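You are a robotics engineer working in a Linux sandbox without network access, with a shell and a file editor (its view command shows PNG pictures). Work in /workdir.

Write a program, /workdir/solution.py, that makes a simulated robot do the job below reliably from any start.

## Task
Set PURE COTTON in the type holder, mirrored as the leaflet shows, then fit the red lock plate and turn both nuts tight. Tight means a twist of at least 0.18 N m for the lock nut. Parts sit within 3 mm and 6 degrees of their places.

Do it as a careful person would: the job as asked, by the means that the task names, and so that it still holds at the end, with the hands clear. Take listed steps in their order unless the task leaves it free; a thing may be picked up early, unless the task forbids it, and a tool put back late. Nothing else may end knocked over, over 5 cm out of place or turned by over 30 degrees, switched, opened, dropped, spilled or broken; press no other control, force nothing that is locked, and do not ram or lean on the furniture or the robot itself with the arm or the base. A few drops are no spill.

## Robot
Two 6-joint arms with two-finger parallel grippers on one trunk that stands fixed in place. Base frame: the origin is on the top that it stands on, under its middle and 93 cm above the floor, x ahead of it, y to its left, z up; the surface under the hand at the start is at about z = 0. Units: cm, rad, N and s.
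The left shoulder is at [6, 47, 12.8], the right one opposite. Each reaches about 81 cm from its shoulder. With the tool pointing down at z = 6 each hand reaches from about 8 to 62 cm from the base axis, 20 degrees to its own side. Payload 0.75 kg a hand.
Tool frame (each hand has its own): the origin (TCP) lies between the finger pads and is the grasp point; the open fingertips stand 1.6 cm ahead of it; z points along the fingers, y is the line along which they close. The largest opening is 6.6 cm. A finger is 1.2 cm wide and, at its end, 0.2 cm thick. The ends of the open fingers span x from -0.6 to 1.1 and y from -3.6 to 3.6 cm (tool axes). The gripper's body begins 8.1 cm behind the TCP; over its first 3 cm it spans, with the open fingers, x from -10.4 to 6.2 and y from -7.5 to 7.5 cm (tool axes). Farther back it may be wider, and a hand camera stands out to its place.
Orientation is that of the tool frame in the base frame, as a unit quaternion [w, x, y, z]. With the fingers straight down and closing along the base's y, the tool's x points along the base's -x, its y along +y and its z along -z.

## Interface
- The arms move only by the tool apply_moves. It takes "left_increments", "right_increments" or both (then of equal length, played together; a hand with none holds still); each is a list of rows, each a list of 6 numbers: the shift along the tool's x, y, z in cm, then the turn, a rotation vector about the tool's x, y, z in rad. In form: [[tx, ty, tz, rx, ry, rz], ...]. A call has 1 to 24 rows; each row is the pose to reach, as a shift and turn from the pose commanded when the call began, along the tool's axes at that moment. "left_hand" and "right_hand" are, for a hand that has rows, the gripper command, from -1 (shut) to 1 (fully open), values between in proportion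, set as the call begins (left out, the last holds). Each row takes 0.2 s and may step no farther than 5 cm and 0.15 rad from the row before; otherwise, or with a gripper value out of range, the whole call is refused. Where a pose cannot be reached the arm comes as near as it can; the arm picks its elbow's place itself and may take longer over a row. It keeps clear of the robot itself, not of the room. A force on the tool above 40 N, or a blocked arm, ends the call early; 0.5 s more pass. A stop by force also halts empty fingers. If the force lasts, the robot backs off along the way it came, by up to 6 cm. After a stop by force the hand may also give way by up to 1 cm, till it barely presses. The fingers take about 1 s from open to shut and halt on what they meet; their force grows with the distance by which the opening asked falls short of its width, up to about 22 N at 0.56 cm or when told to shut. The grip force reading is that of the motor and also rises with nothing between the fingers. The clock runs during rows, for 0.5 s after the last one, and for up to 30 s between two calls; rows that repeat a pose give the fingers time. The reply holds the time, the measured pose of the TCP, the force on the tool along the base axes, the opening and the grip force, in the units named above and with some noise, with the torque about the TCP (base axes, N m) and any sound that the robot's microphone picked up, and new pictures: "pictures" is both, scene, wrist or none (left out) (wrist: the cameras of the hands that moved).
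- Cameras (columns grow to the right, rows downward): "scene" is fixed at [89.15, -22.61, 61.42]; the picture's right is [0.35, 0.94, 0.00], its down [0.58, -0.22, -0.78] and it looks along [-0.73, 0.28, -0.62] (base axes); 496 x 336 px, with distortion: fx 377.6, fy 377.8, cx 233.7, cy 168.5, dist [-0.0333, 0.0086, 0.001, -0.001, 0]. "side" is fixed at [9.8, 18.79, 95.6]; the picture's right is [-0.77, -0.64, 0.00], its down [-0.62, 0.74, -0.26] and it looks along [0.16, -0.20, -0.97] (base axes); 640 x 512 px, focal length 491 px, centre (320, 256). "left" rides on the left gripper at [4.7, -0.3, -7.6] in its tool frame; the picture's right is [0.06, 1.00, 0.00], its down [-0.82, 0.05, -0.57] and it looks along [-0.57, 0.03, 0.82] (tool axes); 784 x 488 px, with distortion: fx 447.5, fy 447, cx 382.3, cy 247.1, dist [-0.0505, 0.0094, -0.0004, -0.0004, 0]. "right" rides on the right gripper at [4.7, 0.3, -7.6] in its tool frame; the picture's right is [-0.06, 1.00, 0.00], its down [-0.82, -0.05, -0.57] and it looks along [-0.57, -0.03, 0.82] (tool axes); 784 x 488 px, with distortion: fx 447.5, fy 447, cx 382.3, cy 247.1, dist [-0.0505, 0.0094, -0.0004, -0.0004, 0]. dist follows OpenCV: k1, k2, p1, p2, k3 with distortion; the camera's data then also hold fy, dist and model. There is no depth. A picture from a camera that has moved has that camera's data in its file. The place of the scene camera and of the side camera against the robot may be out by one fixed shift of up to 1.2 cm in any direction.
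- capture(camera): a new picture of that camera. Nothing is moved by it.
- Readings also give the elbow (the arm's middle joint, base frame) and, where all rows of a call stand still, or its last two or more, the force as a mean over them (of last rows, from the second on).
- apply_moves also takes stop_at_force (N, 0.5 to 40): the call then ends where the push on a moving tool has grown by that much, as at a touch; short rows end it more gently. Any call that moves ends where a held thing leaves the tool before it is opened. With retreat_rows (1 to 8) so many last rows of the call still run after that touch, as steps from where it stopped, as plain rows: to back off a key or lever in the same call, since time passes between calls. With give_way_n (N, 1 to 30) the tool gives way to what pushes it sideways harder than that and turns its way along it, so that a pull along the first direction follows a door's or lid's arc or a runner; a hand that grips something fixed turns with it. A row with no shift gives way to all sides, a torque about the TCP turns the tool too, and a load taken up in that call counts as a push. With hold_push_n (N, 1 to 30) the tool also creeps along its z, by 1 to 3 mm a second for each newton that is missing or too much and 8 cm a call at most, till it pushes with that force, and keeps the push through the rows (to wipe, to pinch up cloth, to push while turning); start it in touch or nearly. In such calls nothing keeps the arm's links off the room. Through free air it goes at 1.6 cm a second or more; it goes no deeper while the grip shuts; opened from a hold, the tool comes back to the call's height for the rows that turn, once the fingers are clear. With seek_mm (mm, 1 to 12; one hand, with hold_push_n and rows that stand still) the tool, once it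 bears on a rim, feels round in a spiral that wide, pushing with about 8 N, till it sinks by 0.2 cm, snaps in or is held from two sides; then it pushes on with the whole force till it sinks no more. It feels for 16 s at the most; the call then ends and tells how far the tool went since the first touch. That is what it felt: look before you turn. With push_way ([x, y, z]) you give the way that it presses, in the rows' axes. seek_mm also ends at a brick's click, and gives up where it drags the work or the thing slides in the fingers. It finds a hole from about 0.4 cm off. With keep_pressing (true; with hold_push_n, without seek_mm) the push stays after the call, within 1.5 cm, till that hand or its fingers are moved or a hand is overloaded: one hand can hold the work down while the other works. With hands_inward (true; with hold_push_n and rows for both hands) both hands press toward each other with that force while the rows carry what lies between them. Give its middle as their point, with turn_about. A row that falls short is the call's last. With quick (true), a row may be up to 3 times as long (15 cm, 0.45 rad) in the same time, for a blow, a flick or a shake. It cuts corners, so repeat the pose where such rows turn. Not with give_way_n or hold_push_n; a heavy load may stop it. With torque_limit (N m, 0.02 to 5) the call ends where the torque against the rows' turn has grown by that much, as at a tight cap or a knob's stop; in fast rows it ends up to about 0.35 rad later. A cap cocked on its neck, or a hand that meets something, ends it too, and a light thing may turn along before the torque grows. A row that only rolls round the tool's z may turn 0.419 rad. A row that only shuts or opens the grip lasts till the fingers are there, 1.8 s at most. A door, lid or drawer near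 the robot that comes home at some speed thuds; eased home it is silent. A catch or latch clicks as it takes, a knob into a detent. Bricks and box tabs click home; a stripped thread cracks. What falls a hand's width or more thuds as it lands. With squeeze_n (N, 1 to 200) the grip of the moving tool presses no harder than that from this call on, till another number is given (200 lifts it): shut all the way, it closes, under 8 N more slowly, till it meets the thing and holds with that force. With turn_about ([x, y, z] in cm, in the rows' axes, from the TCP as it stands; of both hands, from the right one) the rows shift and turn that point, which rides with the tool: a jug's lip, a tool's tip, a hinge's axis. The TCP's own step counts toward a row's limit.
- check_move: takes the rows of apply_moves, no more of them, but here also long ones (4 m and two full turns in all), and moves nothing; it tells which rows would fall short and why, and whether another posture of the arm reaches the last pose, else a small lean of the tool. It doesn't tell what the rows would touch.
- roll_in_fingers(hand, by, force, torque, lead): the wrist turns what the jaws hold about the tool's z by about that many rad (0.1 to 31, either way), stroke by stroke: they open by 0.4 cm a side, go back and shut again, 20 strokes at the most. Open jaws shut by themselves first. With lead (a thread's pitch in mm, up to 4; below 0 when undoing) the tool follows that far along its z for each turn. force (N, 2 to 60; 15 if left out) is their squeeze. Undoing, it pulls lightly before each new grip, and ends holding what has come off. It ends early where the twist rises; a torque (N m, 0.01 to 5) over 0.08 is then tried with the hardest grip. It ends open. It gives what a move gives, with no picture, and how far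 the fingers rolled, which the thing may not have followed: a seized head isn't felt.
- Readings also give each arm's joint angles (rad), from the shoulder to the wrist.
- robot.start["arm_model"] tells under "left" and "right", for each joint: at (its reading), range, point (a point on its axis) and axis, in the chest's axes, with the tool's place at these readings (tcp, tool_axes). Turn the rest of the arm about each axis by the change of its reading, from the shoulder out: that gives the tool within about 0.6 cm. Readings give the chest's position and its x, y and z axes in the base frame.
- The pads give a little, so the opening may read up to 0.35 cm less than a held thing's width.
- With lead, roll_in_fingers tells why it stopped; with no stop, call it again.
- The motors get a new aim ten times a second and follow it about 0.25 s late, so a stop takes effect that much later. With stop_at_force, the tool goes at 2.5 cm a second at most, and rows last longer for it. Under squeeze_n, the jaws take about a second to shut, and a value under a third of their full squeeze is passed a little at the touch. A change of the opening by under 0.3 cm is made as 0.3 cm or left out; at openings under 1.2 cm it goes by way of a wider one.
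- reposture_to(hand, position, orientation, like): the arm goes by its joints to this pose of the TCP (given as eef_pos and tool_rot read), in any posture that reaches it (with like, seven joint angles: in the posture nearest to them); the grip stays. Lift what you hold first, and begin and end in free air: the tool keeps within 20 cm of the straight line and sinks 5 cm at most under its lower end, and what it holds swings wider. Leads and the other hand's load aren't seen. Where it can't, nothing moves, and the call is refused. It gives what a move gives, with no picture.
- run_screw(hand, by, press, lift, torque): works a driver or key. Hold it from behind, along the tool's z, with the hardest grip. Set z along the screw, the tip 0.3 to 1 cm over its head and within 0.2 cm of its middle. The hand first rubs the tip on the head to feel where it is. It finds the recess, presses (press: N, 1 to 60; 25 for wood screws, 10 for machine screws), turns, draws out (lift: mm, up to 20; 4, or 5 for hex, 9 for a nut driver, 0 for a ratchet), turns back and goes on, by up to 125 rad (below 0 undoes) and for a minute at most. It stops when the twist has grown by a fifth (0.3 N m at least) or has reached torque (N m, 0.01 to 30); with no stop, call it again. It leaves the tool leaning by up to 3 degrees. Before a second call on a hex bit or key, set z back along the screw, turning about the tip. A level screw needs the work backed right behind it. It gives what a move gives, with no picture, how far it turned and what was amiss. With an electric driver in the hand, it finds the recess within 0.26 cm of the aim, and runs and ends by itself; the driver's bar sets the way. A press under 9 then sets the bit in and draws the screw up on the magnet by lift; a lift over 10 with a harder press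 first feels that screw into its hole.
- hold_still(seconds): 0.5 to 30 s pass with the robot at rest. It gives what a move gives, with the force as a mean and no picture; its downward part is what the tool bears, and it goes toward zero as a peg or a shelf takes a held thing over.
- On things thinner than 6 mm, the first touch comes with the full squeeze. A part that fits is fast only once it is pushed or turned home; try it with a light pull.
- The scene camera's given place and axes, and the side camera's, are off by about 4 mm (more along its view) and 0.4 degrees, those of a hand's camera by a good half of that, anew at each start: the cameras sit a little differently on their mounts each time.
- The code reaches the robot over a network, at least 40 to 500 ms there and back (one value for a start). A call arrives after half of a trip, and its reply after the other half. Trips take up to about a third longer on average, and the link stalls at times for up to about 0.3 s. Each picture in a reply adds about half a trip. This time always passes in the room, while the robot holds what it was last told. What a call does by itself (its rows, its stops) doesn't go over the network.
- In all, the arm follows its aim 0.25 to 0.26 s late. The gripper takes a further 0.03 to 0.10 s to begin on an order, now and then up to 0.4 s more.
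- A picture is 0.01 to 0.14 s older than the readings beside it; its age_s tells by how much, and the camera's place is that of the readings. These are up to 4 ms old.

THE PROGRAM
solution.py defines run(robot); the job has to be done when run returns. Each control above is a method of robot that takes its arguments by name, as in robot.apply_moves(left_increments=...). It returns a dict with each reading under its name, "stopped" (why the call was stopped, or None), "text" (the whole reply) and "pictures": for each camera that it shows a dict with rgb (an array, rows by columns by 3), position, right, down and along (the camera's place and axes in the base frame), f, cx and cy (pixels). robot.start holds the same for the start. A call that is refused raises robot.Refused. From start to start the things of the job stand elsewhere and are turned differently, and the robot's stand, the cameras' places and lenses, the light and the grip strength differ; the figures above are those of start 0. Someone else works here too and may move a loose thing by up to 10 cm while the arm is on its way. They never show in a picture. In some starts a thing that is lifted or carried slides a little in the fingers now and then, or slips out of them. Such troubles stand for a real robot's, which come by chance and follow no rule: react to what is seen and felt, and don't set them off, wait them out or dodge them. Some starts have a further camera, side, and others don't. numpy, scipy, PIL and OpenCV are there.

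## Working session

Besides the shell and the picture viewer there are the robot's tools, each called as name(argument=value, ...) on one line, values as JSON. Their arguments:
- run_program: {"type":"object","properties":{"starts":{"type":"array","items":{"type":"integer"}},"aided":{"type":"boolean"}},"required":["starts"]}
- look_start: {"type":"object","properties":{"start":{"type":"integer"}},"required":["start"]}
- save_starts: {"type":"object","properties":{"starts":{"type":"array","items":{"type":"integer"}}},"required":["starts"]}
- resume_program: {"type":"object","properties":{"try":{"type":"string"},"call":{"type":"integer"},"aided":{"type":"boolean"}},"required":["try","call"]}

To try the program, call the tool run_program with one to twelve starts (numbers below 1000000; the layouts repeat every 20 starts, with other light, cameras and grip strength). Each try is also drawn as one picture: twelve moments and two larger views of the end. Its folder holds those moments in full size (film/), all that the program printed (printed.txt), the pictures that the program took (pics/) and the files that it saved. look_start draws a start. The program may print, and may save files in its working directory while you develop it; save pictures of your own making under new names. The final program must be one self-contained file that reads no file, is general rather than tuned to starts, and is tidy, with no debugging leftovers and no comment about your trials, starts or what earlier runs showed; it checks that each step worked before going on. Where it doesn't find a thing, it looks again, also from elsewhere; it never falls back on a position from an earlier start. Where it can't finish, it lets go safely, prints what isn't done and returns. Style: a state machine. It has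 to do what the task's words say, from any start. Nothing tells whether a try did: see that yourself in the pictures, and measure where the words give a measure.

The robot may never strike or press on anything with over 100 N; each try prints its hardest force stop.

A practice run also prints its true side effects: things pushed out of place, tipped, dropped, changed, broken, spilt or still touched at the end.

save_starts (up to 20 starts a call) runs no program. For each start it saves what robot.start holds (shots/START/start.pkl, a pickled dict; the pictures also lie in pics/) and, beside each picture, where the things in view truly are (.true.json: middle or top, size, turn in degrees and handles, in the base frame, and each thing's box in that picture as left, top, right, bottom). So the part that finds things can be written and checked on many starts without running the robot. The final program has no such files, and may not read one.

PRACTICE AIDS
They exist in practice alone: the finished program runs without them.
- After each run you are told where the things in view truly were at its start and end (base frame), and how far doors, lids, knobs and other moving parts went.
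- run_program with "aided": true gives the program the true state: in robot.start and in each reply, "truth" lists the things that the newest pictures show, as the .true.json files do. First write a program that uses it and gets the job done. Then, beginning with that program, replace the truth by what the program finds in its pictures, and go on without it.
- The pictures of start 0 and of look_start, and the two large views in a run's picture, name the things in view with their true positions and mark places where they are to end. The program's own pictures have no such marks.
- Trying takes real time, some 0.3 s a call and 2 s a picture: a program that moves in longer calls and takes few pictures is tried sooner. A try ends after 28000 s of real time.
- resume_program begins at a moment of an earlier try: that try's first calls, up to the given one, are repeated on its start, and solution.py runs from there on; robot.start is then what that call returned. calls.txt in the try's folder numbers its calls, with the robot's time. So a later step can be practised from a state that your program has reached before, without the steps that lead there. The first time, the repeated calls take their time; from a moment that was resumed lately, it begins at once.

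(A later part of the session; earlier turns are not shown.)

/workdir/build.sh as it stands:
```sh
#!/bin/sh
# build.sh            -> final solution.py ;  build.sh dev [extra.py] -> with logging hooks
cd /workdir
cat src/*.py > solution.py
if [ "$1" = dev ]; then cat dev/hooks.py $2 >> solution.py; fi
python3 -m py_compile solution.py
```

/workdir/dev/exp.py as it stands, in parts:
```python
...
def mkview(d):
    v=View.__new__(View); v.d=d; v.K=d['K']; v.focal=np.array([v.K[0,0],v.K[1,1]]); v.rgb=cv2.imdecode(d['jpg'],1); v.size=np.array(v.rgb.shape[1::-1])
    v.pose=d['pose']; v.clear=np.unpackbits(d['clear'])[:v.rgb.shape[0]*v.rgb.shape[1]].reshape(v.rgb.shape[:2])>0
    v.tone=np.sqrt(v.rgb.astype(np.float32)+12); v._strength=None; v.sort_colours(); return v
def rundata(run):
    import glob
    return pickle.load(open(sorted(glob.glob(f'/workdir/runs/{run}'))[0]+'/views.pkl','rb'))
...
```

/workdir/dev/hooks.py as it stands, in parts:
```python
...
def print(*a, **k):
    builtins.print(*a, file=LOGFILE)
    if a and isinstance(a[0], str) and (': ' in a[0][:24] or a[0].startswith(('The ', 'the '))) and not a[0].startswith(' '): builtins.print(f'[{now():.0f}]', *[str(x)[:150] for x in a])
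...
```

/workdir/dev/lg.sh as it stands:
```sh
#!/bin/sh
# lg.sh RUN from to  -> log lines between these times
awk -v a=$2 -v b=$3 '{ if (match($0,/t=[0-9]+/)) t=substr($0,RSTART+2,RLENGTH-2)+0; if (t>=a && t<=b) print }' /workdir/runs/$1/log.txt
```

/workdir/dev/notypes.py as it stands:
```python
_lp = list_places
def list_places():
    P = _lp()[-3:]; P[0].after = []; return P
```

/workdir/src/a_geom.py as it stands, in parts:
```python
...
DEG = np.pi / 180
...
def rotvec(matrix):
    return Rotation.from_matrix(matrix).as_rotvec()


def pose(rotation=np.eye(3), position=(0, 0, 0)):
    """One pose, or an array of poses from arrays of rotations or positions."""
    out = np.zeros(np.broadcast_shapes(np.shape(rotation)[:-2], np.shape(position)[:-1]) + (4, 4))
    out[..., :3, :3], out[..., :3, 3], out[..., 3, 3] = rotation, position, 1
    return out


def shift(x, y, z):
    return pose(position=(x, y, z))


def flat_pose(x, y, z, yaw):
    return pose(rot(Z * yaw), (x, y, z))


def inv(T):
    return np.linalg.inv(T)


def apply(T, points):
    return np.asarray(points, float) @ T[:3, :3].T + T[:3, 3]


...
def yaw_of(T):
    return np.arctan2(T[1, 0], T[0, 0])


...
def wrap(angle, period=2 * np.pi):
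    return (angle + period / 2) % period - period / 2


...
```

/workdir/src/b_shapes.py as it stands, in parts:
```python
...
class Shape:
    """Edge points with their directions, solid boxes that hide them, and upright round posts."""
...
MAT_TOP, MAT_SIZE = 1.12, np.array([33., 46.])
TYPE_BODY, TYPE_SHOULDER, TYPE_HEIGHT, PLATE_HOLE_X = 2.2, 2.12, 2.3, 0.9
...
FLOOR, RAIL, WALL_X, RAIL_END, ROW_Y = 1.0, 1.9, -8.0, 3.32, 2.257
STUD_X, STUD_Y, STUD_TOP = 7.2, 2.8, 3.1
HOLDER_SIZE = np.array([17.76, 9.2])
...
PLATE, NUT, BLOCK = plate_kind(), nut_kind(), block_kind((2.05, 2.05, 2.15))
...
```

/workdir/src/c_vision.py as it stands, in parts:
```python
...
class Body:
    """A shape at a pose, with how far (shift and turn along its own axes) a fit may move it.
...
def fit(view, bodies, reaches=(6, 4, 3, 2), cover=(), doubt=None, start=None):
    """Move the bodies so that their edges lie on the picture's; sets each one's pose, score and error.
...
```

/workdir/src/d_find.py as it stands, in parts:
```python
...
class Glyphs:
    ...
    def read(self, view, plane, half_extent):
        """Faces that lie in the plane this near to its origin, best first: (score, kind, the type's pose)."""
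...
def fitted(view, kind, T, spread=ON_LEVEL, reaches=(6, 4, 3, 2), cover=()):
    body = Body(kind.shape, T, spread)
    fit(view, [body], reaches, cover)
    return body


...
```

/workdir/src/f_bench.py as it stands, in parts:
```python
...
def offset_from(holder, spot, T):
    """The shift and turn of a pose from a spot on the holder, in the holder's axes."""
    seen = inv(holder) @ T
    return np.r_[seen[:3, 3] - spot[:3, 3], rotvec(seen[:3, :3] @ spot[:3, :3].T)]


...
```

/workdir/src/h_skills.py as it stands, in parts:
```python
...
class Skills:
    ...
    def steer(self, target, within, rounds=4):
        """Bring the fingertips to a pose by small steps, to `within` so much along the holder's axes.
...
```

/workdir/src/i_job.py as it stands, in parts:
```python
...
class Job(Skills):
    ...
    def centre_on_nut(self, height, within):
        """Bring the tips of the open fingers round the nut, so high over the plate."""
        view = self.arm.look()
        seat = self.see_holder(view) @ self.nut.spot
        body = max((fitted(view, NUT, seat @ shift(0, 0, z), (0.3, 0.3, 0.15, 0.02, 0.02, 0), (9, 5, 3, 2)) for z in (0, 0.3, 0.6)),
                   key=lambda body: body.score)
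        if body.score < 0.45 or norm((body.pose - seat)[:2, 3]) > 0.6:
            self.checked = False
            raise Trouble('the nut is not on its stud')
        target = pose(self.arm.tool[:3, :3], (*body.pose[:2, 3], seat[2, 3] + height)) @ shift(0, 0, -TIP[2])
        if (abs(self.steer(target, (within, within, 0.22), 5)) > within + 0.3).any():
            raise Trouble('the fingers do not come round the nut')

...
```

```bash
cd /workdir/dev; cat > t60.py <<'EOF'
from exp import *
import glob
for run in sorted(glob.glob('../runs/02[2-5]*')):
    D=rundata(run.split('/')[-1]); log=open(run+'/log.txt').read()
    print(run[8:], 'fails',log.count('lock plate does not go in'))
    for i,d in enumerate(D):
        if d['state']=='set_part' and d['load'] and d['load'][0]=='lock plate' and 'seen_holder' in d and d['truth']:
            T={t['name']:t for t in d['truth']}
            h=next((t for n,t in T.items() if 'holder' in n),None); p=next((t for n,t in T.items() if 'plate' in n),None)
            if not(h and p): continue
            est=inv(d['seen_holder'])@d['tool']@d['seen_load']; c=apply(est,PLATE.middle)
            H=flat_pose(*h['centre'][:2],MAT_TOP,h['yaw']*DEG); tc=apply(inv(H),p['centre'])
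            tz=(inv(d['seen_holder'])@d['tool'])
            print('   ',i,d['side'][0],'est',c-(6.3,0,1.45),'yaw %.1f'%(yaw_of(est)/DEG),'tilt',rotvec(est[:3,:3])[:2]/DEG,'| true-est',tc-c,'yaw %.0f'%wrap(p['yaw']-h['yaw']-yaw_of(est)/DEG,360),'tilt',p['tilt'],'toolx',tz[1,0].round(2),'toolz',tz[:2,2])
EOF
python3 t60.py
```

```text
022_start121 fails 0
022_start123 fails 0
    103 l est [-0.16  0.11  5.55] yaw -0.4 tilt [0.59 0.7 ] | true-est [-0.11  0.07 -0.02] yaw 0 tilt 1 toolx 1.0 toolz [-0.01  0.  ]
    104 l est [-0.   -0.18  3.03] yaw -0.3 tilt [-0.38 -0.21] | true-est [-0.18  0.15 -0.  ] yaw 1 tilt 0 toolx 1.0 toolz [ 0.01 -0.02]
    105 l est [0.   0.05 1.36] yaw 0.4 tilt [0.13 0.11] | true-est [-0.18  0.02 -0.03] yaw 1 tilt 0 toolx 1.0 toolz [ 0. -0.]
023_start120 fails 0
    110 l est [-0.11 -0.25  5.51] yaw 0.8 tilt [-1.01  0.22] | true-est [-0.1  -0.11  0.02] yaw 0 tilt 1 toolx 0.98 toolz [-0.   -0.19]
    111 l est [0.25 0.04 2.94] yaw -0.1 tilt [ 0.32 -0.82] | true-est [-0.2  -0.07 -0.01] yaw -1 tilt 1 toolx 0.99 toolz [ 0.01 -0.17]
    112 l est [-0.08 -0.02  1.37] yaw -0.0 tilt [0.11 0.44] | true-est [-0.16 -0.04  0.06] yaw 0 tilt 0 toolx 0.98 toolz [-0.01 -0.18]
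023_start124 fails 0
    119 l est [-0.09  0.11  5.11] yaw 0.5 tilt [ 1.88 -0.08] | true-est [-0.11  0.09  0.12] yaw -0 tilt 0 toolx 0.93 toolz [-0.    0.37]
    120 l est [-0.14 -0.05  3.4 ] yaw -0.4 tilt [-0.55  0.53] | true-est [-0.06  0.05  0.03] yaw 0 tilt 2 toolx 0.94 toolz [-0.01  0.33]
    121 l est [0.01 0.08 1.28] yaw 0.9 tilt [-0.31 -0.6 ] | true-est [-0.11 -0.08  0.05] yaw -1 tilt 1 toolx 0.94 toolz [0.   0.34]
024_start126 fails 0
    131 r est [-0.57 -0.09  5.3 ] yaw 0.4 tilt [-0.75 -0.69] | true-est [ 0.    0.09 -0.07] yaw 1 tilt 1 toolx -1.0 toolz [ 0.01 -0.  ]
    132 r est [-0.03 -0.05  3.01] yaw -0.0 tilt [ 0.13 -0.12] | true-est [-0.03  0.01 -0.08] yaw 0 tilt 0 toolx -1.0 toolz [-0.    0.01]
    133 r est [-0.04 -0.11  1.14] yaw -0.1 tilt [-0.18  0.63] | true-est [-0.02  0.06 -0.01] yaw 1 tilt 1 toolx -1.0 toolz [-0.01  0.  ]
024_start127 fails 6
    106 r est [-0.07 -0.14  5.84] yaw -0.8 tilt [0.87 0.53] | true-est [ 0.17  0.15 -0.01] yaw -179 tilt 1 toolx -0.93 toolz [-0.    0.36]
    107 r est [ 0.07 -0.01  2.96] yaw 0.1 tilt [-0.62 -0.19] | true-est [ 0.23  0.02 -0.03] yaw -179 tilt 0 toolx -0.94 toolz [0.01 0.34]
    108 r est [ 0.1  -0.09  5.53] yaw -0.3 tilt [0.34 0.05] | true-est [0.2 0.1 0. ] yaw -179 tilt 1 toolx -0.93 toolz [0.   0.36]
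    109 r est [ 0.11 -0.3   3.12] yaw -0.2 tilt [-0.45 -0.21] | true-est [0.19 0.11 0.01] yaw -179 tilt 0 toolx -0.94 toolz [0.01 0.35]
    110 r est [0.03 0.07 5.59] yaw 0.1 tilt [ 0.32 -0.18] | true-est [ 0.17  0.05 -0.06] yaw -179 tilt 0 toolx -0.93 toolz [0.   0.36]
    111 r est [0.04 0.24 3.1 ] yaw -0.1 tilt [-0.49 -0.1 ] | true-est [0.25 0.07 0.03] yaw -179 tilt 0 toolx -0.94 toolz [0.   0.35]
    115 r est [-0.36 -0.07  5.5 ] yaw 0.1 tilt [0.82 0.24] | true-est [ 0.16  0.08 -0.07] yaw -179 tilt 1 toolx -0.93 toolz [-0.    0.36]
    116 r est [0.18 0.06 3.26] yaw -0.1 tilt [-0.21  0.21] | true-est [ 0.22  0.06 -0.03] yaw -179 tilt 1 toolx -0.94 toolz [-0.    0.34]
    117 r est [ 0.09 -0.28  5.37] yaw -0.5 tilt [-0.04  0.01] | true-est [ 0.21  0.1  -0.04] yaw -179 tilt 0 toolx -0.93 toolz [0.   0.36]
    118 r est [ 0.   -0.3   3.15] yaw -0.1 tilt [-0.61 -0.01] | true-est [ 0.2   0.01 -0.02] yaw -179 tilt 0 toolx -0.94 toolz [-0.    0.35]
    119 r est [0.2  0.14 5.67] yaw -0.0 tilt [ 0.39 -1.28] | true-est [ 0.2   0.08 -0.04] yaw -179 tilt 1 toolx -0.93 toolz [0.   0.37]
    120 r est [0.02 0.09 3.03] yaw -0.2 tilt [-0.33 -0.35] | true-est [ 0.18  0.02 -0.  ] yaw -179 tilt 0 toolx -0.93 toolz [-0.02  0.36]
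    124 r est [-0.05  0.18  5.28] yaw 0.4 tilt [0.43 0.49] | true-est [-0.06  0.03  0.05] yaw 1 tilt 1 toolx 0.94 toolz [-0.01 -0.34]
    125 r est [0.08 0.03 3.29] yaw -0.0 tilt [0.07 0.27] | true-est [-0.08  0.08  0.04] yaw 1 tilt 0 toolx 0.94 toolz [-0.   -0.34]
    126 r est [-0.   -0.03  1.3 ] yaw -0.2 tilt [ 0.31 -0.35] | true-est [-0.2   0.04  0.03] yaw 1 tilt 1 toolx 0.94 toolz [ 0.   -0.34]
024_start128 fails 0
    154 r est [-0.2  -0.01  5.59] yaw -0.3 tilt [0.4  0.87] | true-est [-0.1  -0.09  0.04] yaw -1 tilt 1 toolx 0.98 toolz [-0.01  0.18]
    155 r est [ 0.1  -0.13  3.26] yaw -0.2 tilt [-0.33  0.01] | true-est [-0.1  -0.07 -0.03] yaw -1 tilt 0 toolx 0.99 toolz [0.   0.17]
    156 r est [-0.05  0.03  1.27] yaw 0.1 tilt [-0.31 -0.44] | true-est [-0.05 -0.13 -0.04] yaw -0 tilt 0 toolx 0.99 toolz [0.01 0.17]
024_start129 fails 0
    108 l est [-0.09 -0.01  5.04] yaw -0.1 tilt [-0.43  0.28] | true-est [-0.11  0.01 -0.01] yaw 0 tilt 0 toolx -0.94 toolz [0.   0.33]
    109 l est [ 0.03 -0.03  3.38] yaw -0.2 tilt [ 0.56 -0.23] | true-est [-0.13  0.03 -0.05] yaw 0 tilt 0 toolx -0.94 toolz [0.01 0.35]
    110 l est [-0.07  0.02  0.96] yaw -0.3 tilt [-2.57  0.09] | true-est [-0.03 -0.02  0.07] yaw 0 tilt 3 toolx -0.94 toolz [0.   0.34]
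024_start131 fails 0
    128 r est [-0.13 -0.1   6.35] yaw -0.4 tilt [0.4 0.5] | true-est [-0.01  0.01 -0.02] yaw 0 tilt 1 toolx -1.0 toolz [-0.01  0.01]
    129 r est [-0.04 -0.07  3.06] yaw 0.5 tilt [-0.17 -0.62] | true-est [-0.   -0.04 -0.03] yaw -0 tilt 0 toolx -1.0 toolz [0.01 0.  ]
    130 r est [-0.12  0.11  1.08] yaw 0.4 tilt [0.21 0.65] | true-est [ 0.03 -0.01  0.05] yaw -0 tilt 1 toolx -1.0 toolz [-0.01  0.01]
024_start134 fails 0
    114 l est [-0.12  0.07  5.03] yaw -0.2 tilt [-0.95 -0.2 ] | true-est [-0.15 -0.13 -0.  ] yaw 0 tilt 0 toolx -0.94 toolz [ 0.01 -0.35]
    115 l est [0.06 0.   3.41] yaw 0.1 tilt [ 0.23 -0.24] | true-est [-0.01 -0.02  0.12] yaw -0 tilt 1 toolx -0.94 toolz [ 0.01 -0.33]
    116 l est [-0.15 -0.01  1.29] yaw 0.3 tilt [0.98 0.16] | true-est [-0.02 -0.01  0.14] yaw -0 tilt 1 toolx -0.95 toolz [ 0.   -0.32]
025_start122 fails 0
    85 l est [ 0.03 -0.1   5.6 ] yaw 0.1 tilt [-0.39 -0.46] | true-est [ 0.01  0.03 -0.07] yaw 1 tilt 0 toolx -1.0 toolz [ 0.   -0.01]
    86 l est [-0.16 -0.11  3.17] yaw -0.1 tilt [-0.08  0.16] | true-est [-0.09  0.07 -0.04] yaw 1 tilt 1 toolx -1.0 toolz [-0.01 -0.  ]
    87 l est [-0.03  0.01  0.99] yaw -0.4 tilt [-0.14  0.16] | true-est [-0.12  0.04 -0.06] yaw 0 tilt 0 toolx -1.0 toolz [-0. -0.]
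025_start125 fails 0
    95 l est [-0.16 -0.19  5.39] yaw -0.2 tilt [ 0.52 -0.37] | true-est [-0.24 -0.01 -0.06] yaw 0 tilt 0 toolx 0.86 toolz [0.01 0.51]
    96 l est [ 0.1  -0.02  3.46] yaw -0.3 tilt [-0.15  0.27] | true-est [-0.19 -0.08 -0.03] yaw -1 tilt 0 toolx 0.87 toolz [-0.   0.5]
    97 l est [-0.15 -0.05  1.39] yaw -0.2 tilt [ 0.18 -0.71] | true-est [-0.15 -0.04  0.04] yaw 0 tilt 1 toolx 0.86 toolz [0.01 0.5 ]
025_start130 fails 1
    86 r est [-0.17 -0.33  5.82] yaw -0.5 tilt [0.56 0.91] | true-est [-0.12  0.13  0.01] yaw 0 tilt 1 toolx -0.93 toolz [-0.    0.36]
    87 r est [ 0.16 -0.03  2.89] yaw -0.5 tilt [-0.29 -0.44] | true-est [-0.06  0.14 -0.06] yaw 1 tilt 0 toolx -0.94 toolz [0.02 0.35]
    88 r est [-0.22  0.09  5.59] yaw 1.1 tilt [ 0.76 -0.39] | true-est [-0.08  0.02 -0.06] yaw -0 tilt 1 toolx -0.93 toolz [-0.    0.36]
    89 r est [-0.06 -0.32  3.22] yaw -0.4 tilt [-0.38 -0.55] | true-est [-0.03  0.03 -0.09] yaw 0 tilt 1 toolx -0.94 toolz [0.   0.34]
    90 r est [-0.09 -0.13  1.24] yaw 0.1 tilt [-0.69  0.46] | true-est [-0.01  0.04 -0.01] yaw 1 tilt 1 toolx -0.94 toolz [-0.02  0.35]
025_start132 fails 1
    95 l est [-0.17  0.16  4.95] yaw -0.4 tilt [-0.2   0.13] | true-est [-0.13  0.04 -0.02] yaw 0 tilt 0 toolx -0.94 toolz [0.   0.34]
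    96 l est [ 0.03 -0.04  3.43] yaw -0.4 tilt [-0.02 -0.23] | true-est [-0.13  0.04  0.  ] yaw 0 tilt 0 toolx -0.94 toolz [0.01 0.34]
    97 l est [-0.08 -0.03  5.31] yaw 0.1 tilt [ 0.49 -0.7 ] | true-est [-0.12  0.13 -0.08] yaw -0 tilt 1 toolx -0.94 toolz [0.   0.35]
    98 l est [ 0.08 -0.39  3.17] yaw -0.4 tilt [-0.14 -0.33] | true-est [-0.08  0.09 -0.04] yaw 0 tilt 0 toolx -0.94 toolz [-0.    0.34]
    99 l est [-0.1  -0.11  1.21] yaw -0.0 tilt [-1.78  0.02] | true-est [-0.    0.01  0.02] yaw 1 tilt 2 toolx -0.94 toolz [-0.01  0.34]
025_start133 fails 0
    99 r est [-0.21  0.11  5.77] yaw -0.4 tilt [ 0.54 -0.36] | true-est [-0.09  0.1  -0.04] yaw 0 tilt 1 toolx -0.94 toolz [0.01 0.35]
    100 r est [0.11 0.06 3.18] yaw -0.6 tilt [ 0.23 -0.41] | true-est [-0.05  0.14 -0.05] yaw 1 tilt 0 toolx -0.94 toolz [0.01 0.34]
    101 r est [-0.06 -0.15  1.06] yaw -0.5 tilt [-1.23 -0.18] | true-est [-0.08  0.11 -0.03] yaw 0 tilt 1 toolx -0.94 toolz [0.   0.33]
025_start135 fails 0
    110 r est [-0.16  0.01  5.78] yaw -0.5 tilt [1.09 0.56] | true-est [-0.14  0.08 -0.05] yaw 0 tilt 1 toolx -0.93 toolz [-0.01  0.36]
    111 r est [-0.04  0.27  3.26] yaw -0.2 tilt [-0.15  0.11] | true-est [-0.06  0.02  0.07] yaw 0 tilt 0 toolx -0.94 toolz [-0.    0.34]
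    112 r est [-0.12  0.01  1.21] yaw -0.3 tilt [-0.72 -0.17] | true-est [-0.08 -0.02  0.02] yaw 0 tilt 1 toolx -0.94 toolz [0.   0.35]
025_start136 fails 0
    105 l est [-0.01  0.    5.26] yaw 0.3 tilt [ 0.59 -0.48] | true-est [-0.09  0.11  0.07] yaw 1 tilt 1 toolx 0.93 toolz [0.01 0.36]
    106 l est [-0.01  0.05  3.46] yaw 0.1 tilt [-0.27  0.57] | true-est [-0.09  0.06  0.17] yaw -0 tilt 1 toolx 0.94 toolz [-0.01  0.34]
    107 l est [0.02 0.02 1.01] yaw 0.1 tilt [-2.49 -1.07] | true-est [-0.22 -0.01 -0.18] yaw -0 tilt 2 toolx 0.94 toolz [0.01 0.33]
025_start137 fails 3
    113 l est [-0.04 -0.07  5.  ] yaw -0.3 tilt [ 0.28 -0.37] | true-est [-0.08  0.04 -0.07] yaw -1 tilt 0 toolx -1.0 toolz [0.01 0.01]
    114 l est [0.04 0.05 3.52] yaw 0.2 tilt [ 0.32 -0.05] | true-est [-0.08  0.03  0.01] yaw -0 tilt 0 toolx -1.0 toolz [0.01 0.01]
    115 l est [-0.11 -0.01  5.43] yaw -0.0 tilt [ 0.4 -0.6] | true-est [-0.02  0.07 -0.  ] yaw 0 tilt 1 toolx -1.0 toolz [0.02 0.02]
    116 l est [-0.01 -0.31  2.82] yaw 0.1 tilt [-0.08  0.03] | true-est [ 0.03 -0.    0.01] yaw -0 tilt 0 toolx -1.0 toolz [0.01 0.01]
    117 l est [-0.05  0.18  5.19] yaw 0.0 tilt [ 0.64 -0.36] | true-est [ 0.   -0.   -0.06] yaw -0 tilt 1 toolx -1.0 toolz [0.01 0.01]
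    118 l est [0.01 0.08 2.94] yaw 0.1 tilt [0.02 0.02] | true-est [-0.04  0.   -0.01] yaw -0 tilt 0 toolx -1.0 toolz [0. 0.]
    122 l est [-0.06  0.13  5.49] yaw -0.3 tilt [ 0.53 -0.17] | true-est [-0.09  0.03  0.04] yaw 0 tilt 1 toolx -0.98 toolz [0.01 0.18]
    123 l est [-0.11  0.03  3.09] yaw 0.0 tilt [ 0.22 -0.17] | true-est [-0.12  0.02  0.04] yaw -0 tilt 0 toolx -0.98 toolz [0.   0.18]
    124 l est [-0.05  0.07  1.28] yaw -0.0 tilt [-0.11  0.34] | true-est [-0.09 -0.01  0.05] yaw 0 tilt 0 toolx -0.98 toolz [-0.01  0.17]
025_start138 fails 0
    102 l est [-0.   -0.21  5.57] yaw -0.3 tilt [-0.44  0.24] | true-est [-0.15 -0.05 -0.04] yaw 0 tilt 0 toolx 0.99 toolz [-0.    0.16]
    103 l est [-0.01 -0.01  2.84] yaw -0.0 tilt [ 0.36 -0.14] | true-est [-0.07  0.06 -0.01] yaw 0 tilt 1 toolx 0.99 toolz [0.   0.17]
    104 l est [0.   0.03 1.38] yaw -0.6 tilt [-0.69  0.32] | true-est [-0.08  0.02  0.05] yaw 1 tilt 0 toolx 0.99 toolz [-0.01  0.16]
025_start139 fails 0
025_start141 fails 0
    96 r est [-0.23  0.19  5.43] yaw -0.0 tilt [-0.7   0.53] | true-est [-0.07 -0.09  0.1 ] yaw 0 tilt 1 toolx -0.94 toolz [-0.01 -0.35]
    97 r est [0.02 0.01 3.08] yaw 0.2 tilt [ 0.27 -0.64] | true-est [-0.02 -0.11 -0.15] yaw -0 tilt 1 toolx -0.94 toolz [ 0.01 -0.33]
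    98 r est [-0.16  0.01  1.24] yaw 1.0 tilt [-0.01 -0.01] | true-est [ 0.06 -0.11 -0.01] yaw -1 tilt 0 toolx -0.94 toolz [-0.   -0.33]
025_start143 fails 0
    105 l est [-0.27 -0.21  5.68] yaw 0.2 tilt [0.25 0.07] | true-est [-0.03 -0.   -0.05] yaw -0 tilt 0 toolx -1.0 toolz [0.   0.01]
    106 l est [-0.01 -0.17  3.05] yaw 0.0 tilt [-0.48 -0.22] | true-est [-0.09  0.05 -0.02] yaw -0 tilt 1 toolx -1.0 toolz [ 0.01 -0.  ]
    107 l est [-0.04 -0.02  1.12] yaw -0.0 tilt [-0.16  0.44] | true-est [-0.05 -0.01  0.01] yaw 0 tilt 0 toolx -1.0 toolz [-0.  0.]
```

```bash
cd /workdir/dev; cat > t61.py <<'EOF'
from exp import *
import glob,re
# seated plate / nuts / studs measured freely against the holder
P=[];N=[];S=[];Hh=[]
for run in sorted(glob.glob('../runs/02[3-5]*')):
    D=rundata(run.split('/')[-1])
    for i,d in enumerate(D):
        if 'seen_holder' not in d or d['state'] not in('check_holder','release','reach_nut'): continue
        pl=d['places']; H=d['seen_holder']
        if not pl[11][2] or not pl[5][2]: continue
        v=mkview(d)
        if not pl[12][2]:
            for s in(1,-1):
                b=Body(Shape([],[],[((0,0,3.1),.25,16)],posts=[(0,0,.285,1.4,2.9)]),H@shift(STUD_X,s*STUD_Y,0),np.array([.3,.3,.001,.001,.001,0])); fit(v,[b],(4,3,2))
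                if b.score>.5: S.append(np.r_[(inv(H)@b.pose)[:2,3]*(1,s),b.score])
            continue
        cover=[Body(NUT.shape,H@p[1]) for p in pl[13:] if p[2]]
        b=fitted(v,PLATE,H@pl[12][1],np.array([.3,.3,.02,.003,.003,.02]),(4,3,2),cover)
        if b.score>.6: P.append(offset_from(H,pl[12][1],b.pose))
        if not pl[13][2]:
            for s in(1,-1):
                h=Body(Shape([],[],[((0,0,.9),.36,20)]),b.pose@shift(PLATE_HOLE_X,s*STUD_Y,0),np.array([.3,.3,.001,.001,.001,0])); fit(v,[h],(3,2,2))
                if h.score>.5: Hh.append(np.r_[(inv(b.pose)@h.pose)[:2,3]*(1,s),h.score])
        for p in pl[13:]:
            if p[2] and d['state']=='check_holder':
                b=fitted(v,NUT,H@p[1],np.array([.3,.3,.02,.003,.003,0]),(4,3,2))
                if b.score>.6: N.append(np.r_[(inv(H)@b.pose)[:2,3]*(1,np.sign(p[1][1,3])),b.score])
np.set_printoptions(precision=3)
for n,a in(('plate',P),('nut',N),('stud',S),('hole',Hh)): print(n,len(a),np.median(a,0),np.std(a,0))
EOF
python3 t61.py
```

```text
plate 144 [-0.019 -0.004 -0.    -0.     0.    -0.001] [0.023 0.032 0.003 0.    0.    0.006]
nut 69 [7.162 2.814 0.753] [0.02  0.02  0.073]
stud 89 [7.172 2.817 0.809] [0.047 0.041 0.089]
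hole 50 [0.908 2.824 0.674] [0.029 0.03  0.106]
```

```bash
cd /workdir; sed -i 's/^STUD_X, STUD_Y, STUD_TOP = 7.2, 2.8, 3.1/STUD_X, STUD_Y, STUD_TOP = 7.16, 2.81, 3.1/' src/b_shapes.py; dev/lg.sh 025_start133 1225 1300 | cut -c1-150; echo; dev/lg.sh 025_start143 195 275 | cut -c1-150
```

```text
         roll 5.20 -> None q5 -2.60 twist 0.05 gap 2.32 z 5.22 t=1230
run_nut_down t=1232 cpu=62 left
         roll -5.20 -> None q5 2.60 twist -0.06 gap 4.82 z 4.86 t=1236
   look #132 left t=1236
      holder 0.82 off [-0.05  0.01  0.08 -0.07  0.27  0.11] at [25.42 -2.4 ] -33.0 true [25.5, -2.4] -33.0
         nudge miss [ 0.09  0.07 -0.33]  F [-5.  4. -3.] t=1238
         nudge miss [-0.   -0.02 -0.19]  F [15. -8.  2.] t=1240
        steer [-0.   -0.02 -0.19]
         shut gap 2.34 gf 33.1
         roll 5.20 -> None q5 -2.60 twist 0.04 gap 2.34 z 4.92 t=1248
run_nut_down t=1250 cpu=63 left
         roll -5.20 -> None q5 2.60 twist -0.02 gap 4.83 z 4.95 t=1253
   look #133 left t=1253
      holder 0.77 off [ 0.03  0.07  0.13  0.55  0.21 -0.06] at [25.48 -2.35] -33.0 true [25.5, -2.4] -33.0
         nudge miss [-0.05 -0.17 -0.1 ]  F [ 15. -10.   2.] t=1256
         nudge miss [0.08 0.06 0.42] trim F [-19.  13.  -4.] t=1258
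         nudge miss [-0.19 -0.14 -0.31]  F [-11.   6.  -2.] t=1259
         nudge miss [ 0.11 -0.13  0.32]  F [ 7. -4.  2.] t=1261
         nudge miss [-0.16  0.02 -0.46]  F [-1.  0. -2.] t=1263
        steer [-0.16  0.02 -0.46]
run_nut_down: the fingers do not come round the nut
recover t=1263 cpu=64 left
         nudge miss [ 0.12 -0.07 -0.02]  F [11. -7.  3.] t=1268
reach_nut t=1268 cpu=64 left
   look #134 left t=1270
      holder 0.80 off [ 0.08 -0.1   0.1   0.37  0.13  0.01] at [25.49 -2.48] -33.0 true [25.5, -2.4] -33.0
         nudge miss [-0.13  0.25  0.07]  F [-6.  3. -3.] t=1274
        steer [-0.13  0.25  0.07]
run_nut_down t=1274 cpu=64 left
         roll 0.00 -> None q5 2.60 twist -0.01 gap 4.83 z 6.77 t=1275
   look #135 left t=1275
      holder 0.81 off [-0.05  0.04  0.13  0.3   0.3   0.02] at [25.47 -2.42] -33.0 true [25.5, -2.4] -33.0
         nudge miss [-0.02  0.05 -0.06]  F [ 19. -11.   2.] t=1278
        steer [-0.02  0.05 -0.06]
         shut gap 2.34 gf 32.7
         roll 5.20 -> stopped in row 3  q5 2.18 twist -0.13 gap 2.34 z 5.34 t=1282
tighten_nut t=1284 cpu=65 left
         roll -0.40 -> None q5 2.58 twist -0.02 gap 4.82 z 5.28 t=1285
   look #136 left t=1285
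      holder 0.81 off [-0.04  0.06  0.09  0.37  0.29  0.16] at [25.46 -2.35] -32.8 true [25.5, -2.4] -33.0
         nudge miss [ 0.08 -0.02  0.  ] trim F [ 23. -13.   1.] t=1288
        steer [ 0.08 -0.02 -0.02]
         shut gap 2.37 gf 33.2
         roll 0.41 -> None q5 2.17 twist 0.18 gap 2.32 z 5.30 t=1292
         roll -0.26 -> None q5 2.43 twist -0.03 gap 4.82 z 5.69 t=1295
   look #137 left t=1295
      holder 0.82 off [ 0.08 -0.04  0.18 -0.07  0.46  0.26] at [25.51 -2.42] -32.6 true [25.5, -2.4] -33.0
         nudge miss [-0.15 -0.2  -0.  ]  F [ 7. -3. -3.] t=1298
         nudge miss [-0.    0.04  0.06] trim F [ 7. -4. -2.] t=1299
        steer [-0.    0.04  0.05]
         shut gap 2.38 gf 33.2

   look #34 right t=197
      load 0.84 n85 vs plan [-0.06  0.   -0.1   0.06  0.85 -0.23] gap 2.12
      holder 0.85 off [-0.    0.18 -0.02  0.27  0.48  0.02] at [32.58  5.65] -177.1 true [32.8, 5.9] -176.0
         nudge miss [ 0.08 -0.04  0.07]  F [ 3. 11. -4.] t=200
        steer [ 0.08 -0.04  0.07]
   look #35 right t=200
      load 0.85 n85 vs plan [-0.06  0.01 -0.09  0.12  0.89 -0.27] gap 2.12
      holder 0.86 off [ 0.04 -0.05  0.1   0.19  0.18  0.15] at [32.53  5.69] -176.9 true [32.8, 5.9] -176.0
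         nudge miss [ 0.18 -0.17 -0.02]  F [ -5. -12.  -0.] t=202
         nudge miss [-0.1  -0.03 -0.09] trim F [ -8. -16.   0.] t=204
        steer [ 0.08 -0.03 -0.1 ]
         nudge miss [-0.05  0.02  0.26]  F [ 1.  1. -2.] t=205
        steer [-0.05  0.02 -0.  ]
         nudge miss [ 0.09  0.07 -0.19]  F [ 3.  6. -3.] t=207
         nudge miss [ 0.04 -0.05  0.1 ]  F [-5. -9.  2.] t=209
        steer [ 0.04 -0.05  0.1 ]
         nudge miss [ 0.   -0.02  0.02]  F [ -5. -14.   3.] t=210
        steer [ 0.   -0.02  0.02]
   look #36 right t=210
      load 0.82 n87 vs plan [-0.26 -0.    0.11  0.29  5.55 -0.17] gap 2.12
      holder 0.84 off [-0.08 -0.02  0.04 -0.11  0.53 -0.09] at [32.61  5.72] -177.0 true [32.8, 5.9] -176.0
release t=210 cpu=15 right
         nudge miss [-0.   -0.11 -0.04]  F [-4. -8.  0.] t=214
   look #37 right t=216
      holder 0.86 off [ 0.04 -0.04  0.   -0.05  0.31  0.06] at [32.57  5.76] -177.0 true [32.8, 5.9] -176.0
      place R 0.80 n104 off [ 0.07 -0.02  0.    0.01  0.02  0.19]
approach t=216 cpu=16 right
   right U@[ 50.13 -15.91   2.27]y120t0 -> place tooltilt 10 open 4.2 cost 1.3
   look #38 right t=220
      searched 0.90 n101 moved [-0.01 -0.    0.07 -0.07  0.1  -0.08]
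      confirm U@[ 50.3  -15.99   2.39]y119t0
pick t=220 cpu=16 right
         nudge miss [ 0.05 -0.06 -0.06]  F [-2. -2. -1.] t=223
         nudge miss [ 0.01  0.14 -0.18]  F [-1. -1. -1.] t=224
        steer [ 0.01  0.14 -0.18]
         nudge miss [ 0.08 -0.03  0.12]  F [-3. -2.  0.] t=226
        steer [ 0.08 -0.03  0.12]
         shut gap 0.0 gf 26.0
pick: the type was not gripped
recover t=229 cpu=16 right
         nudge miss [ 0.01  0.05 -0.13]  F [11.  9. -5.] t=234
approach t=234 cpu=16 right
   right N@[ 28.22 -22.68   2.25]y111t0 -> place tooltilt 40 open 4.2 cost 8.4
   look #39 right t=237
      searched 0.96 n129 moved [ 0.02 -0.    0.06 -0.07  0.21  0.02]
      confirm N@[ 28.41 -22.7    2.4 ]y111t0
pick t=237 cpu=17 right
         nudge miss [-0.06 -0.06 -0.01]  F [ 1. -2.  0.] t=240
         nudge miss [-0.08  0.    0.03]  F [-1. -3.  0.] t=242
        steer [-0.08  0.    0.03]
         nudge miss [0.08 0.03 0.02]  F [-1. -2. -0.] t=244
        steer [0.08 0.03 0.02]
         shut gap 2.12 gf 33.1
         nudge miss [ 0.12  0.14 -0.54]  F [-0. -1. -4.] t=248
set_part t=248 cpu=17 right
   look #40 right t=251
      load 0.98 n91 vs plan [ 0.06  0.01  0.05  0.12  0.   -0.07] gap 2.12
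      holder 0.87 off [-0.05  0.02  0.02  0.11  0.37  0.11] at [32.62  5.74] -176.9 true [32.8, 5.9] -176.0
         nudge miss [-0.06 -0.23  0.44]  F [ -8. -21.   0.] t=254
         nudge miss [-0.02 -0.07  0.35]  F [ 6. 19. -4.] t=255
        steer [-0.02 -0.07  0.35]
   look #41 right t=255
      load 0.98 n93 vs plan [ 0.06  0.02  0.05  0.28 -0.04 -0.15] gap 2.12
      holder 0.86 off [-0.03 -0.01  0.07  0.23  0.37 -0.13] at [32.65  5.75] -177.0 true [32.8, 5.9] -176.0
         nudge miss [ 0.1  -0.02 -0.15]  F [ -8. -21.   0.] t=257
        steer [ 0.1  -0.02 -0.15]
         nudge miss [0.01 0.02 0.21]  F [ 4.  7. -2.] t=259
         nudge miss [ 0.18 -0.03 -0.06]  F [ 1. -1. -2.] t=261
         nudge miss [ 0.01  0.07 -0.02] trim F [-0. -2. -1.] t=262
         nudge miss [ 0.13 -0.06 -0.02] trim F [ 2.  3. -1.] t=264
        steer [ 0.17 -0.03  0.04]
         nudge miss [ 0.05 -0.09  0.11]  F [10. 23. -4.] t=266
        steer [ 0.05 -0.09  0.11]
   look #42 right t=266
      load 0.96 n93 vs plan [ 0.07  0.02  0.04  0.31 -0.18 -0.23] gap 2.12
      holder 0.86 off [-0.03 -0.07  0.11  0.25  0.13  0.04] at [32.68  5.82] -176.9 true [32.9, 6.0] -176.0
release t=266 cpu=17 right
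         nudge miss [-0.33  0.05  0.04]  F [-1. -2. -1.] t=270
   look #43 right t=271
      holder 0.88 off [-0.06  0.02  0.02  0.22  0.52  0.11] at [32.74  5.8 ] -176.8 true [32.9, 6.0] -176.0
      place N 0.91 n108 off [ 0.02 -0.02  0.    0.01 -0.02 -0.01]
approach t=271 cpu=18 right
   left O@[22.62 17.18  2.27]y114t0 -> place tooltilt 0 open 4.2 cost 5.8
```

```bash
cd /workdir; python3 - <<'EOF'
p='src/i_job.py'; s=open(p).read()
s=s.replace('''        if (abs(self.steer(target, (within, within, 0.22), 5)) > within + 0.3).any():
''','''        within = np.array([within, within, 0.22])
        if (abs(self.steer(target, within, 5)) > within + 0.3).any():
''')
open(p,'w').write(s)
EOF
for f in runs/0{1[5-9],2*}_start*/log.txt; do n=$(grep -c "slipped" $f); [ $n -gt 0 ] && { echo == $f; grep -n -E "^pick t|slipped" $f | awk '/pick t/{n++} /slipped/{print "pick#" n, $0}'; }; done; ./build.sh dev dev/notypes.py
```

```text
== runs/023_start124/log.txt
pick#10 432:set_part: the E slipped out of the right hand
== runs/024_start126/log.txt
pick#9 406:put_aside: the N slipped out of the right hand
== runs/024_start128/log.txt
pick#5 252:pick: the diamond slipped out of the right hand
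pick#10 460:pick: the type slipped out of the right hand
== runs/024_start131/log.txt
pick#7 278:pick: the N slipped out of the right hand
== runs/025_start135/log.txt
pick#5 263:pick: the T slipped out of the right hand
pick#17 861:pick: the lock nut slipped out of the right hand
== runs/025_start136/log.txt
pick#1 75:pick: the diamond slipped out of the left hand
pick#16 694:pick: the lock nut slipped out of the left handgrep: runs/01[5-9]_start*/log.txt: No such file or directory
bash: [: -gt: unary operator expected
```

run_program(starts=[139,159], aided=true)

```text
start 139: the program ran to its end; ended at 550 s after 262 calls; force stops 0; side effects: none; picture: runs/026_start139/film.png
truly, at the start (base frame, cm): type holder middle [29.0, -4.4, 2.7], turned -90.0 degrees; diamond type middle [47.8, 3.0, 2.3], turned 31.0 degrees; letter e type middle [42.2, -21.5, 2.3], turned -94.0 degrees; letter r type middle [24.2, -19.8, 2.3], turned 17.0 degrees; letter u type middle [19.6, -9.3, 2.3], turned -67.0 degrees; letter p type middle [20.3, 8.2, 2.3], turned 3.0 degrees; diamond type middle [47.8, -19.3, 2.3], turned -26.0 degrees; letter n type middle [45.3, -2.0, 2.3], turned -44.0 degrees; letter o type middle [13.3, 3.8, 1.1], turned 109.0 degrees; letter t type middle [36.3, -22.7, 2.3], turned 89.0 degrees; letter t type middle [16.5, 15.3, 2.3], turned 76.0 degrees; letter o type middle [19.5, -15.6, 2.3], turned 123.0 degrees; letter c type middle [19.5, 3.3, 2.3], turned 51.0 degrees; lock plate middle [43.0, 14.9, 1.6], turned -98.0 degrees; lock nut middle [44.5, -6.0, 1.8], turned -179.0 degrees; lock nut middle [41.1, -0.7, 1.8], turned -166.0 degrees
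truly, at the end (base frame, cm): type holder middle [28.8, -4.2, 2.7], turned -92.0 degrees; diamond type middle [47.8, 3.0, 2.3], turned 31.0 degrees; letter e type middle [42.2, -21.5, 2.3], turned -94.0 degrees; letter r type middle [24.2, -19.8, 2.3], turned 17.0 degrees; letter u type middle [19.6, -9.3, 2.3], turned -67.0 degrees; letter p type middle [20.3, 8.2, 2.3], turned 3.0 degrees; diamond type middle [47.8, -19.3, 2.3], turned -26.0 degrees; letter n type middle [45.3, -2.0, 2.3], turned -44.0 degrees; letter o type middle [13.3, 3.8, 1.1], turned 109.0 degrees; letter t type middle [36.3, -22.7, 2.3], turned 89.0 degrees; letter t type middle [16.5, 15.3, 2.3], turned 76.0 degrees; letter o type middle [19.5, -15.6, 2.3], turned 123.0 degrees; letter c type middle [19.5, 3.3, 2.3], turned 51.0 degrees; lock plate middle [28.6, -10.4, 2.5], turned -93.0 degrees; lock nut middle [31.3, -11.5, 3.6], turned 111.0 degrees; lock nut middle [25.7, -11.3, 3.6], turned 123.0 degrees
[550] The type is set, the plate is fitted and both nuts are tight.

start 159: the program ran to its end; ended at 588 s after 261 calls; force stops 0; side effects: none; picture: runs/026_start159/film.png
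truly, at the start (base frame, cm): type holder middle [29.0, -4.4, 2.7], turned -90.0 degrees; diamond type middle [47.8, 3.0, 2.3], turned 31.0 degrees; letter e type middle [42.2, -21.5, 2.3], turned -95.0 degrees; letter r type middle [24.2, -19.8, 2.3], turned 17.0 degrees; letter u type middle [19.6, -9.3, 2.3], turned -67.0 degrees; letter p type middle [20.3, 8.2, 2.3], turned 3.0 degrees; diamond type middle [47.8, -19.3, 2.3], turned -26.0 degrees; letter n type middle [45.3, -2.0, 2.3], turned -44.0 degrees; letter o type middle [13.3, 3.8, 1.1], turned 109.0 degrees; letter t type middle [36.3, -22.7, 2.3], turned 89.0 degrees; letter t type middle [16.5, 15.3, 2.3], turned 76.0 degrees; letter o type middle [19.5, -15.6, 2.3], turned 123.0 degrees; letter c type middle [19.5, 3.3, 2.3], turned 51.0 degrees; lock plate middle [43.0, 14.9, 1.6], turned -98.0 degrees; lock nut middle [44.5, -6.0, 1.8], turned -179.0 degrees; lock nut middle [41.1, -0.7, 1.8], turned -166.0 degrees
truly, at the end (base frame, cm): type holder middle [28.8, -4.4, 2.7], turned -91.0 degrees; diamond type middle [47.8, 3.0, 2.3], turned 31.0 degrees; letter e type middle [42.2, -21.5, 2.3], turned -95.0 degrees; letter r type middle [24.2, -19.8, 2.3], turned 17.0 degrees; letter u type middle [19.6, -9.3, 2.3], turned -67.0 degrees; letter p type middle [20.3, 8.2, 2.3], turned 3.0 degrees; diamond type middle [47.8, -19.3, 2.3], turned -26.0 degrees; letter n type middle [45.3, -2.0, 2.3], turned -44.0 degrees; letter o type middle [13.3, 3.8, 1.1], turned 109.0 degrees; letter t type middle [36.3, -22.7, 2.3], turned 89.0 degrees; letter t type middle [16.5, 15.3, 2.3], turned 76.0 degrees; letter o type middle [19.5, -15.6, 2.3], turned 123.0 degrees; letter c type middle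 [19.5, 3.3, 2.3], turned 51.0 degrees; lock plate middle [28.7, -10.5, 2.5], turned -91.0 degrees; lock nut middle [31.5, -11.6, 3.6], turned 102.0 degrees; lock nut middle [25.9, -11.5, 3.6], turned 151.0 degrees
[588] The type is set, the plate is fitted and both nuts are tight.
```

```bash
cd /workdir; dev/lg.sh 026_start139 75 190 | cut -c1-150
```

```text
   look #17 left t=80
      holder 0.91 off [ 0.02  0.19  0.12  0.26  0.36 -0.02] at [29.01 -4.38] -90.2 true [29.0, -4.4] -90.0
   look #18 left t=84
      holder 0.89 off [ 0.01  0.03  0.01  0.01  0.07 -0.07] at [28.9  -4.44] -90.1 true [29.0, -4.4] -90.0
survey t=84 cpu=7 left
   look #19 left t=87
   look #20 left t=90
   mat [32.5 -4.5] 0.0 parts 20
      R@[ 24.   -19.83   2.27]y17t0
      T@[16.41 15.29  2.24]y75t0
      U@[19.47 -9.39  2.25]y-68t0
      diamond@[ 47.68 -19.43   2.26]y154t0
      E@[ 42.   -21.62   2.27]y-95t0
      T@[ 36.04 -22.81   2.27]y89t0
      lock nut@[44.36 -5.94  1.78]y-0t0
      ?type@[ 43.43 -33.14   1.07]y0t0
      ?type@[ 47.85 -33.18   1.07]y0t0
      ?type@[ 39.48 -34.53   1.07]y0t0
      diamond@[47.73  2.93  2.27]y31t0
      N@[45.19 -2.11  2.28]y134t0
      lock nut@[40.98 -0.77  1.79]y0t0
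      O@[ 19.33 -15.59   2.3 ]y122t0
      ?type@[ 23.14 -33.04   1.08]y0t0
      ?type@[ 41.53 -33.82   1.08]y0t0
      P@[20.22  8.08  2.26]y2t0
      C@[19.41  3.19  2.28]y50t0
      ?type@[13.27  3.63  1.07]y0t0
      lock plate@[42.83 14.78  1.56]y-98t0
check_holder t=90 cpu=9 left
   look #21 left t=94
      holder 0.93 off [ 0.1  -0.08  0.04 -0.01 -0.11 -0.17] at [28.79 -4.53] -90.2 true [29.0, -4.4] -90.0
   look #22 left t=97
      holder 0.95 off [-0.08  0.1  -0.05  0.15 -0.04  0.07] at [28.9  -4.46] -90.2 true [29.0, -4.4] -90.0
approach t=97 cpu=10 left
   left lock plate@[42.83 14.78  1.56]y-98t0 -> aside [38.38 15.41  1.11] tilt 0 tooltilt 12 open 0.0 cost 0.1
   look #23 left t=101
      searched 0.96 n210 moved [ 0.01  0.    0.01  0.09 -0.07 -0.04]
      confirm lock plate@[42.76 14.75  1.75]y-98t0
go_down t=101 cpu=11 left
         nudge miss [-0.04  0.1   0.26]  F [-4. -4. -2.] t=104
         nudge miss [ 0.1  -0.07  0.03]  F [-2. -2. -1.] t=105
        steer [ 0.1  -0.07  0.03]
         nudge miss [ 0.08 -0.01 -0.16]  F [11. 10.  1.] t=107
        steer [ 0.08 -0.01 -0.16]
push t=107 cpu=11 left
         nudge miss [-0.23  0.2  -0.05]  F [ 0.  2. -1.] t=109
        steer [-0.23  0.2  -0.05]
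         nudge miss [-0.02 -0.1  -0.01]  F [5. 7. 1.] t=111
        steer [-0.02 -0.1  -0.01]
         nudge miss [-0.07 -0.05  0.11]  F [-10.  -8.  -3.] t=113
        steer [-0.07 -0.05  0.11]
         nudge miss [ 0.04  0.19 -0.03]  F [5. 7. 0.] t=114
        steer [ 0.04  0.19 -0.03]
         nudge miss [ 0.03 -0.15 -0.3 ]  F [ 3.  2. -0.] t=116
   look #24 left t=119
approach t=119 cpu=11 left
   left lock plate@[38.28 15.8   1.72]y-103t0 -> place tooltilt 40 open 6.6 cost 8.5
   look #25 left t=124
      searched 0.95 n132 moved [-0.   -0.   -0.    0.05  0.05 -0.  ]
      confirm lock plate@[38.45 15.75  1.68]y-103t0
go_down t=124 cpu=12 left
         nudge miss [-0.1  -0.21 -0.2 ]  F [-2. -2. -1.] t=126
         nudge miss [-0.01  0.1   0.08]  F [-4. -1. -1.] t=128
        steer [-0.01  0.1   0.08]
         nudge miss [-0.1  -0.09 -0.22]  F [-5. -3. -2.] t=130
        steer [-0.1  -0.09 -0.22]
pick t=130 cpu=12 left
         shut gap 5.03 gf 23.0
         nudge miss [-0.01  0.09 -0.31]  F [ 2.  1. -4.] t=133
set_part t=133 cpu=12 left
   look #26 left t=138
      load 0.90 n144 vs plan [0.08 0.09 0.18 0.5  0.08 0.83] gap 5.03
      holder 0.84 off [-0.06  0.15 -0.03  0.16 -0.01 -0.1 ] at [29.04 -4.39] -90.3 true [29.0, -4.4] -90.0
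         nudge miss [ 0.06 -0.14  0.26]  F [10.  2. -2.] t=140
        steer [ 0.06 -0.14  0.26]
   look #27 left t=140
      load 0.90 n146 vs plan [ 0.08  0.1   0.18  0.42 -0.2   0.88] gap 5.03
      holder 0.76 off [ 0.01 -0.03  0.1   0.49  0.02 -0.05] at [29.02 -4.4 ] -90.3 true [29.0, -4.4] -90.0
         nudge miss [-0.02  0.02  0.18]  F [ 4.  0. -1.] t=142
        steer [-0.02  0.02  0.18]
         nudge miss [ 0.1  -0.04  0.24]  F [ 1. -1. -2.] t=144
         nudge miss [ 0.1  -0.01 -0.06] trim F [22.  4. -0.] t=145
         nudge miss [ 0.06 -0.01 -0.06] trim F [21.  2.  0.] t=146
        steer [ 0.06 -0.05 -0.13]
         nudge miss [ 0.06 -0.01  0.3 ]  F [-1. -1. -2.] t=148
        steer [ 0.06 -0.   -0.  ]
         nudge miss [ 0.03 -0.03  0.02]  F [-4. -1. -3.] t=149
         nudge miss [ 0.05 -0.03  0.07]  F [-1. -0. -2.] t=151
        steer [ 0.05 -0.03  0.07]
   look #28 left t=151
      load 0.89 n142 vs plan [-0.    0.05  0.14  0.41 -0.94  1.33] gap 4.85
      holder 0.90 off [-0.06 -0.06  0.24  0.22  0.07  0.19] at [28.95 -4.34] -90.1 true [29.0, -4.2] -90.0
release t=151 cpu=13 left
         nudge miss [-0.09  0.06 -0.13]  F [12.  1.  0.] t=154
   look #29 left t=156
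      holder 0.84 off [ 0.01  0.04  0.09  0.24 -0.17 -0.22] at [29.   -4.34] -90.3 true [29.0, -4.2] -90.0
      place lock plate 0.88 n75 off [ 0.02  0.02  0.01  0.03  0.01 -0.19]
approach t=156 cpu=14 left
   left lock nut@[41.28 -1.    1.75]y-0t0 -> place tooltilt 20 open 4.5 cost 2.3
   look #30 left t=159
      searched 0.82 n91 moved [-0.11  0.02  0.15  0.04  0.29  0.  ]
      confirm lock nut@[41.03 -0.78  2.  ]y-0t0
go_down t=159 cpu=14 left
         nudge miss [-0.12 -0.01 -0.02]  F [-5. -4. -1.] t=161
         nudge miss [-0.02  0.   -0.26]  F [-3. -2. -1.] t=163
        steer [-0.02  0.   -0.26]
         nudge miss [ 0.12  0.07 -0.13]  F [12.  6.  2.] t=165
        steer [ 0.12  0.07 -0.13]
pick t=165 cpu=14 left
         shut gap 2.38 gf 23.1
         nudge miss [-0.09  0.01 -0.34]  F [11.  6.  1.] t=168
set_part t=168 cpu=14 left
   look #31 left t=171
      load 0.78 n60 vs plan [-0.15  0.04  0.08  0.03  0.51  0.  ] gap 2.38
      holder 0.79 off [-0.01 -0.04  0.08  0.3  -0.06  0.25] at [28.96 -4.34] -90.1 true [29.0, -4.2] -90.0
         nudge miss [ 0.13  0.01 -0.11]  F [18.  3.  2.] t=174
        steer [ 0.13  0.01 -0.11]
   look #32 left t=174
      load 0.78 n61 vs plan [-0.17  0.04  0.1   0.26  0.72 -0.  ] gap 2.38
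      holder 0.72 off [ 0.08 -0.02  0.15  0.41 -0.29 -0.04] at [28.94 -4.42] -90.1 true [29.0, -4.2] -90.0
         nudge miss [-0.17  0.05 -0.06]  F [ 6.  1. -2.] t=176
         nudge miss [-0.08  0.02 -0.01] trim F [ 7.  2. -1.] t=177
         nudge miss [-0.07 -0.03 -0.03] trim F [-1. -1. -1.] t=179
        steer [-0.07 -0.03 -0.06]
         nudge miss [0.14 0.08 0.57]  F [-8. -2. -1.] t=180
         nudge miss [ 0.05 -0.03  0.15] trim F [-18.  -5.  -4.] t=182
        steer [ 0.06 -0.01  0.09]
         nudge miss [ 0.02  0.03 -0.05]  F [-21.  -5.  -3.] t=183
        steer [ 0.02  0.03 -0.05]
   look #33 left t=183
      load 0.76 n62 vs plan [-0.28  0.06  0.13  0.62  2.16  0.  ] gap 2.35
      holder 0.74 off [-0.03 -0.01  0.11  0.33 -0.25 -0.18] at [28.92 -4.39] -90.3 true [29.0, -4.2] -90.0
release t=183 cpu=15 left
         nudge miss [-0.09 -0.06 -0.53]  F [-4. -2. -4.] t=187
   look #34 left t=189
      holder 0.75 off [-0.09 -0.01  0.08  0.17 -0.07  0.18] at [28.92 -4.3 ] -90.1 true [29.0, -4.2] -90.0
      place lock nut 0.72 n90 off [ 0.   -0.01  0.61 -0.17  0.14  0.  ]
reach_nut t=189 cpu=15 left
```

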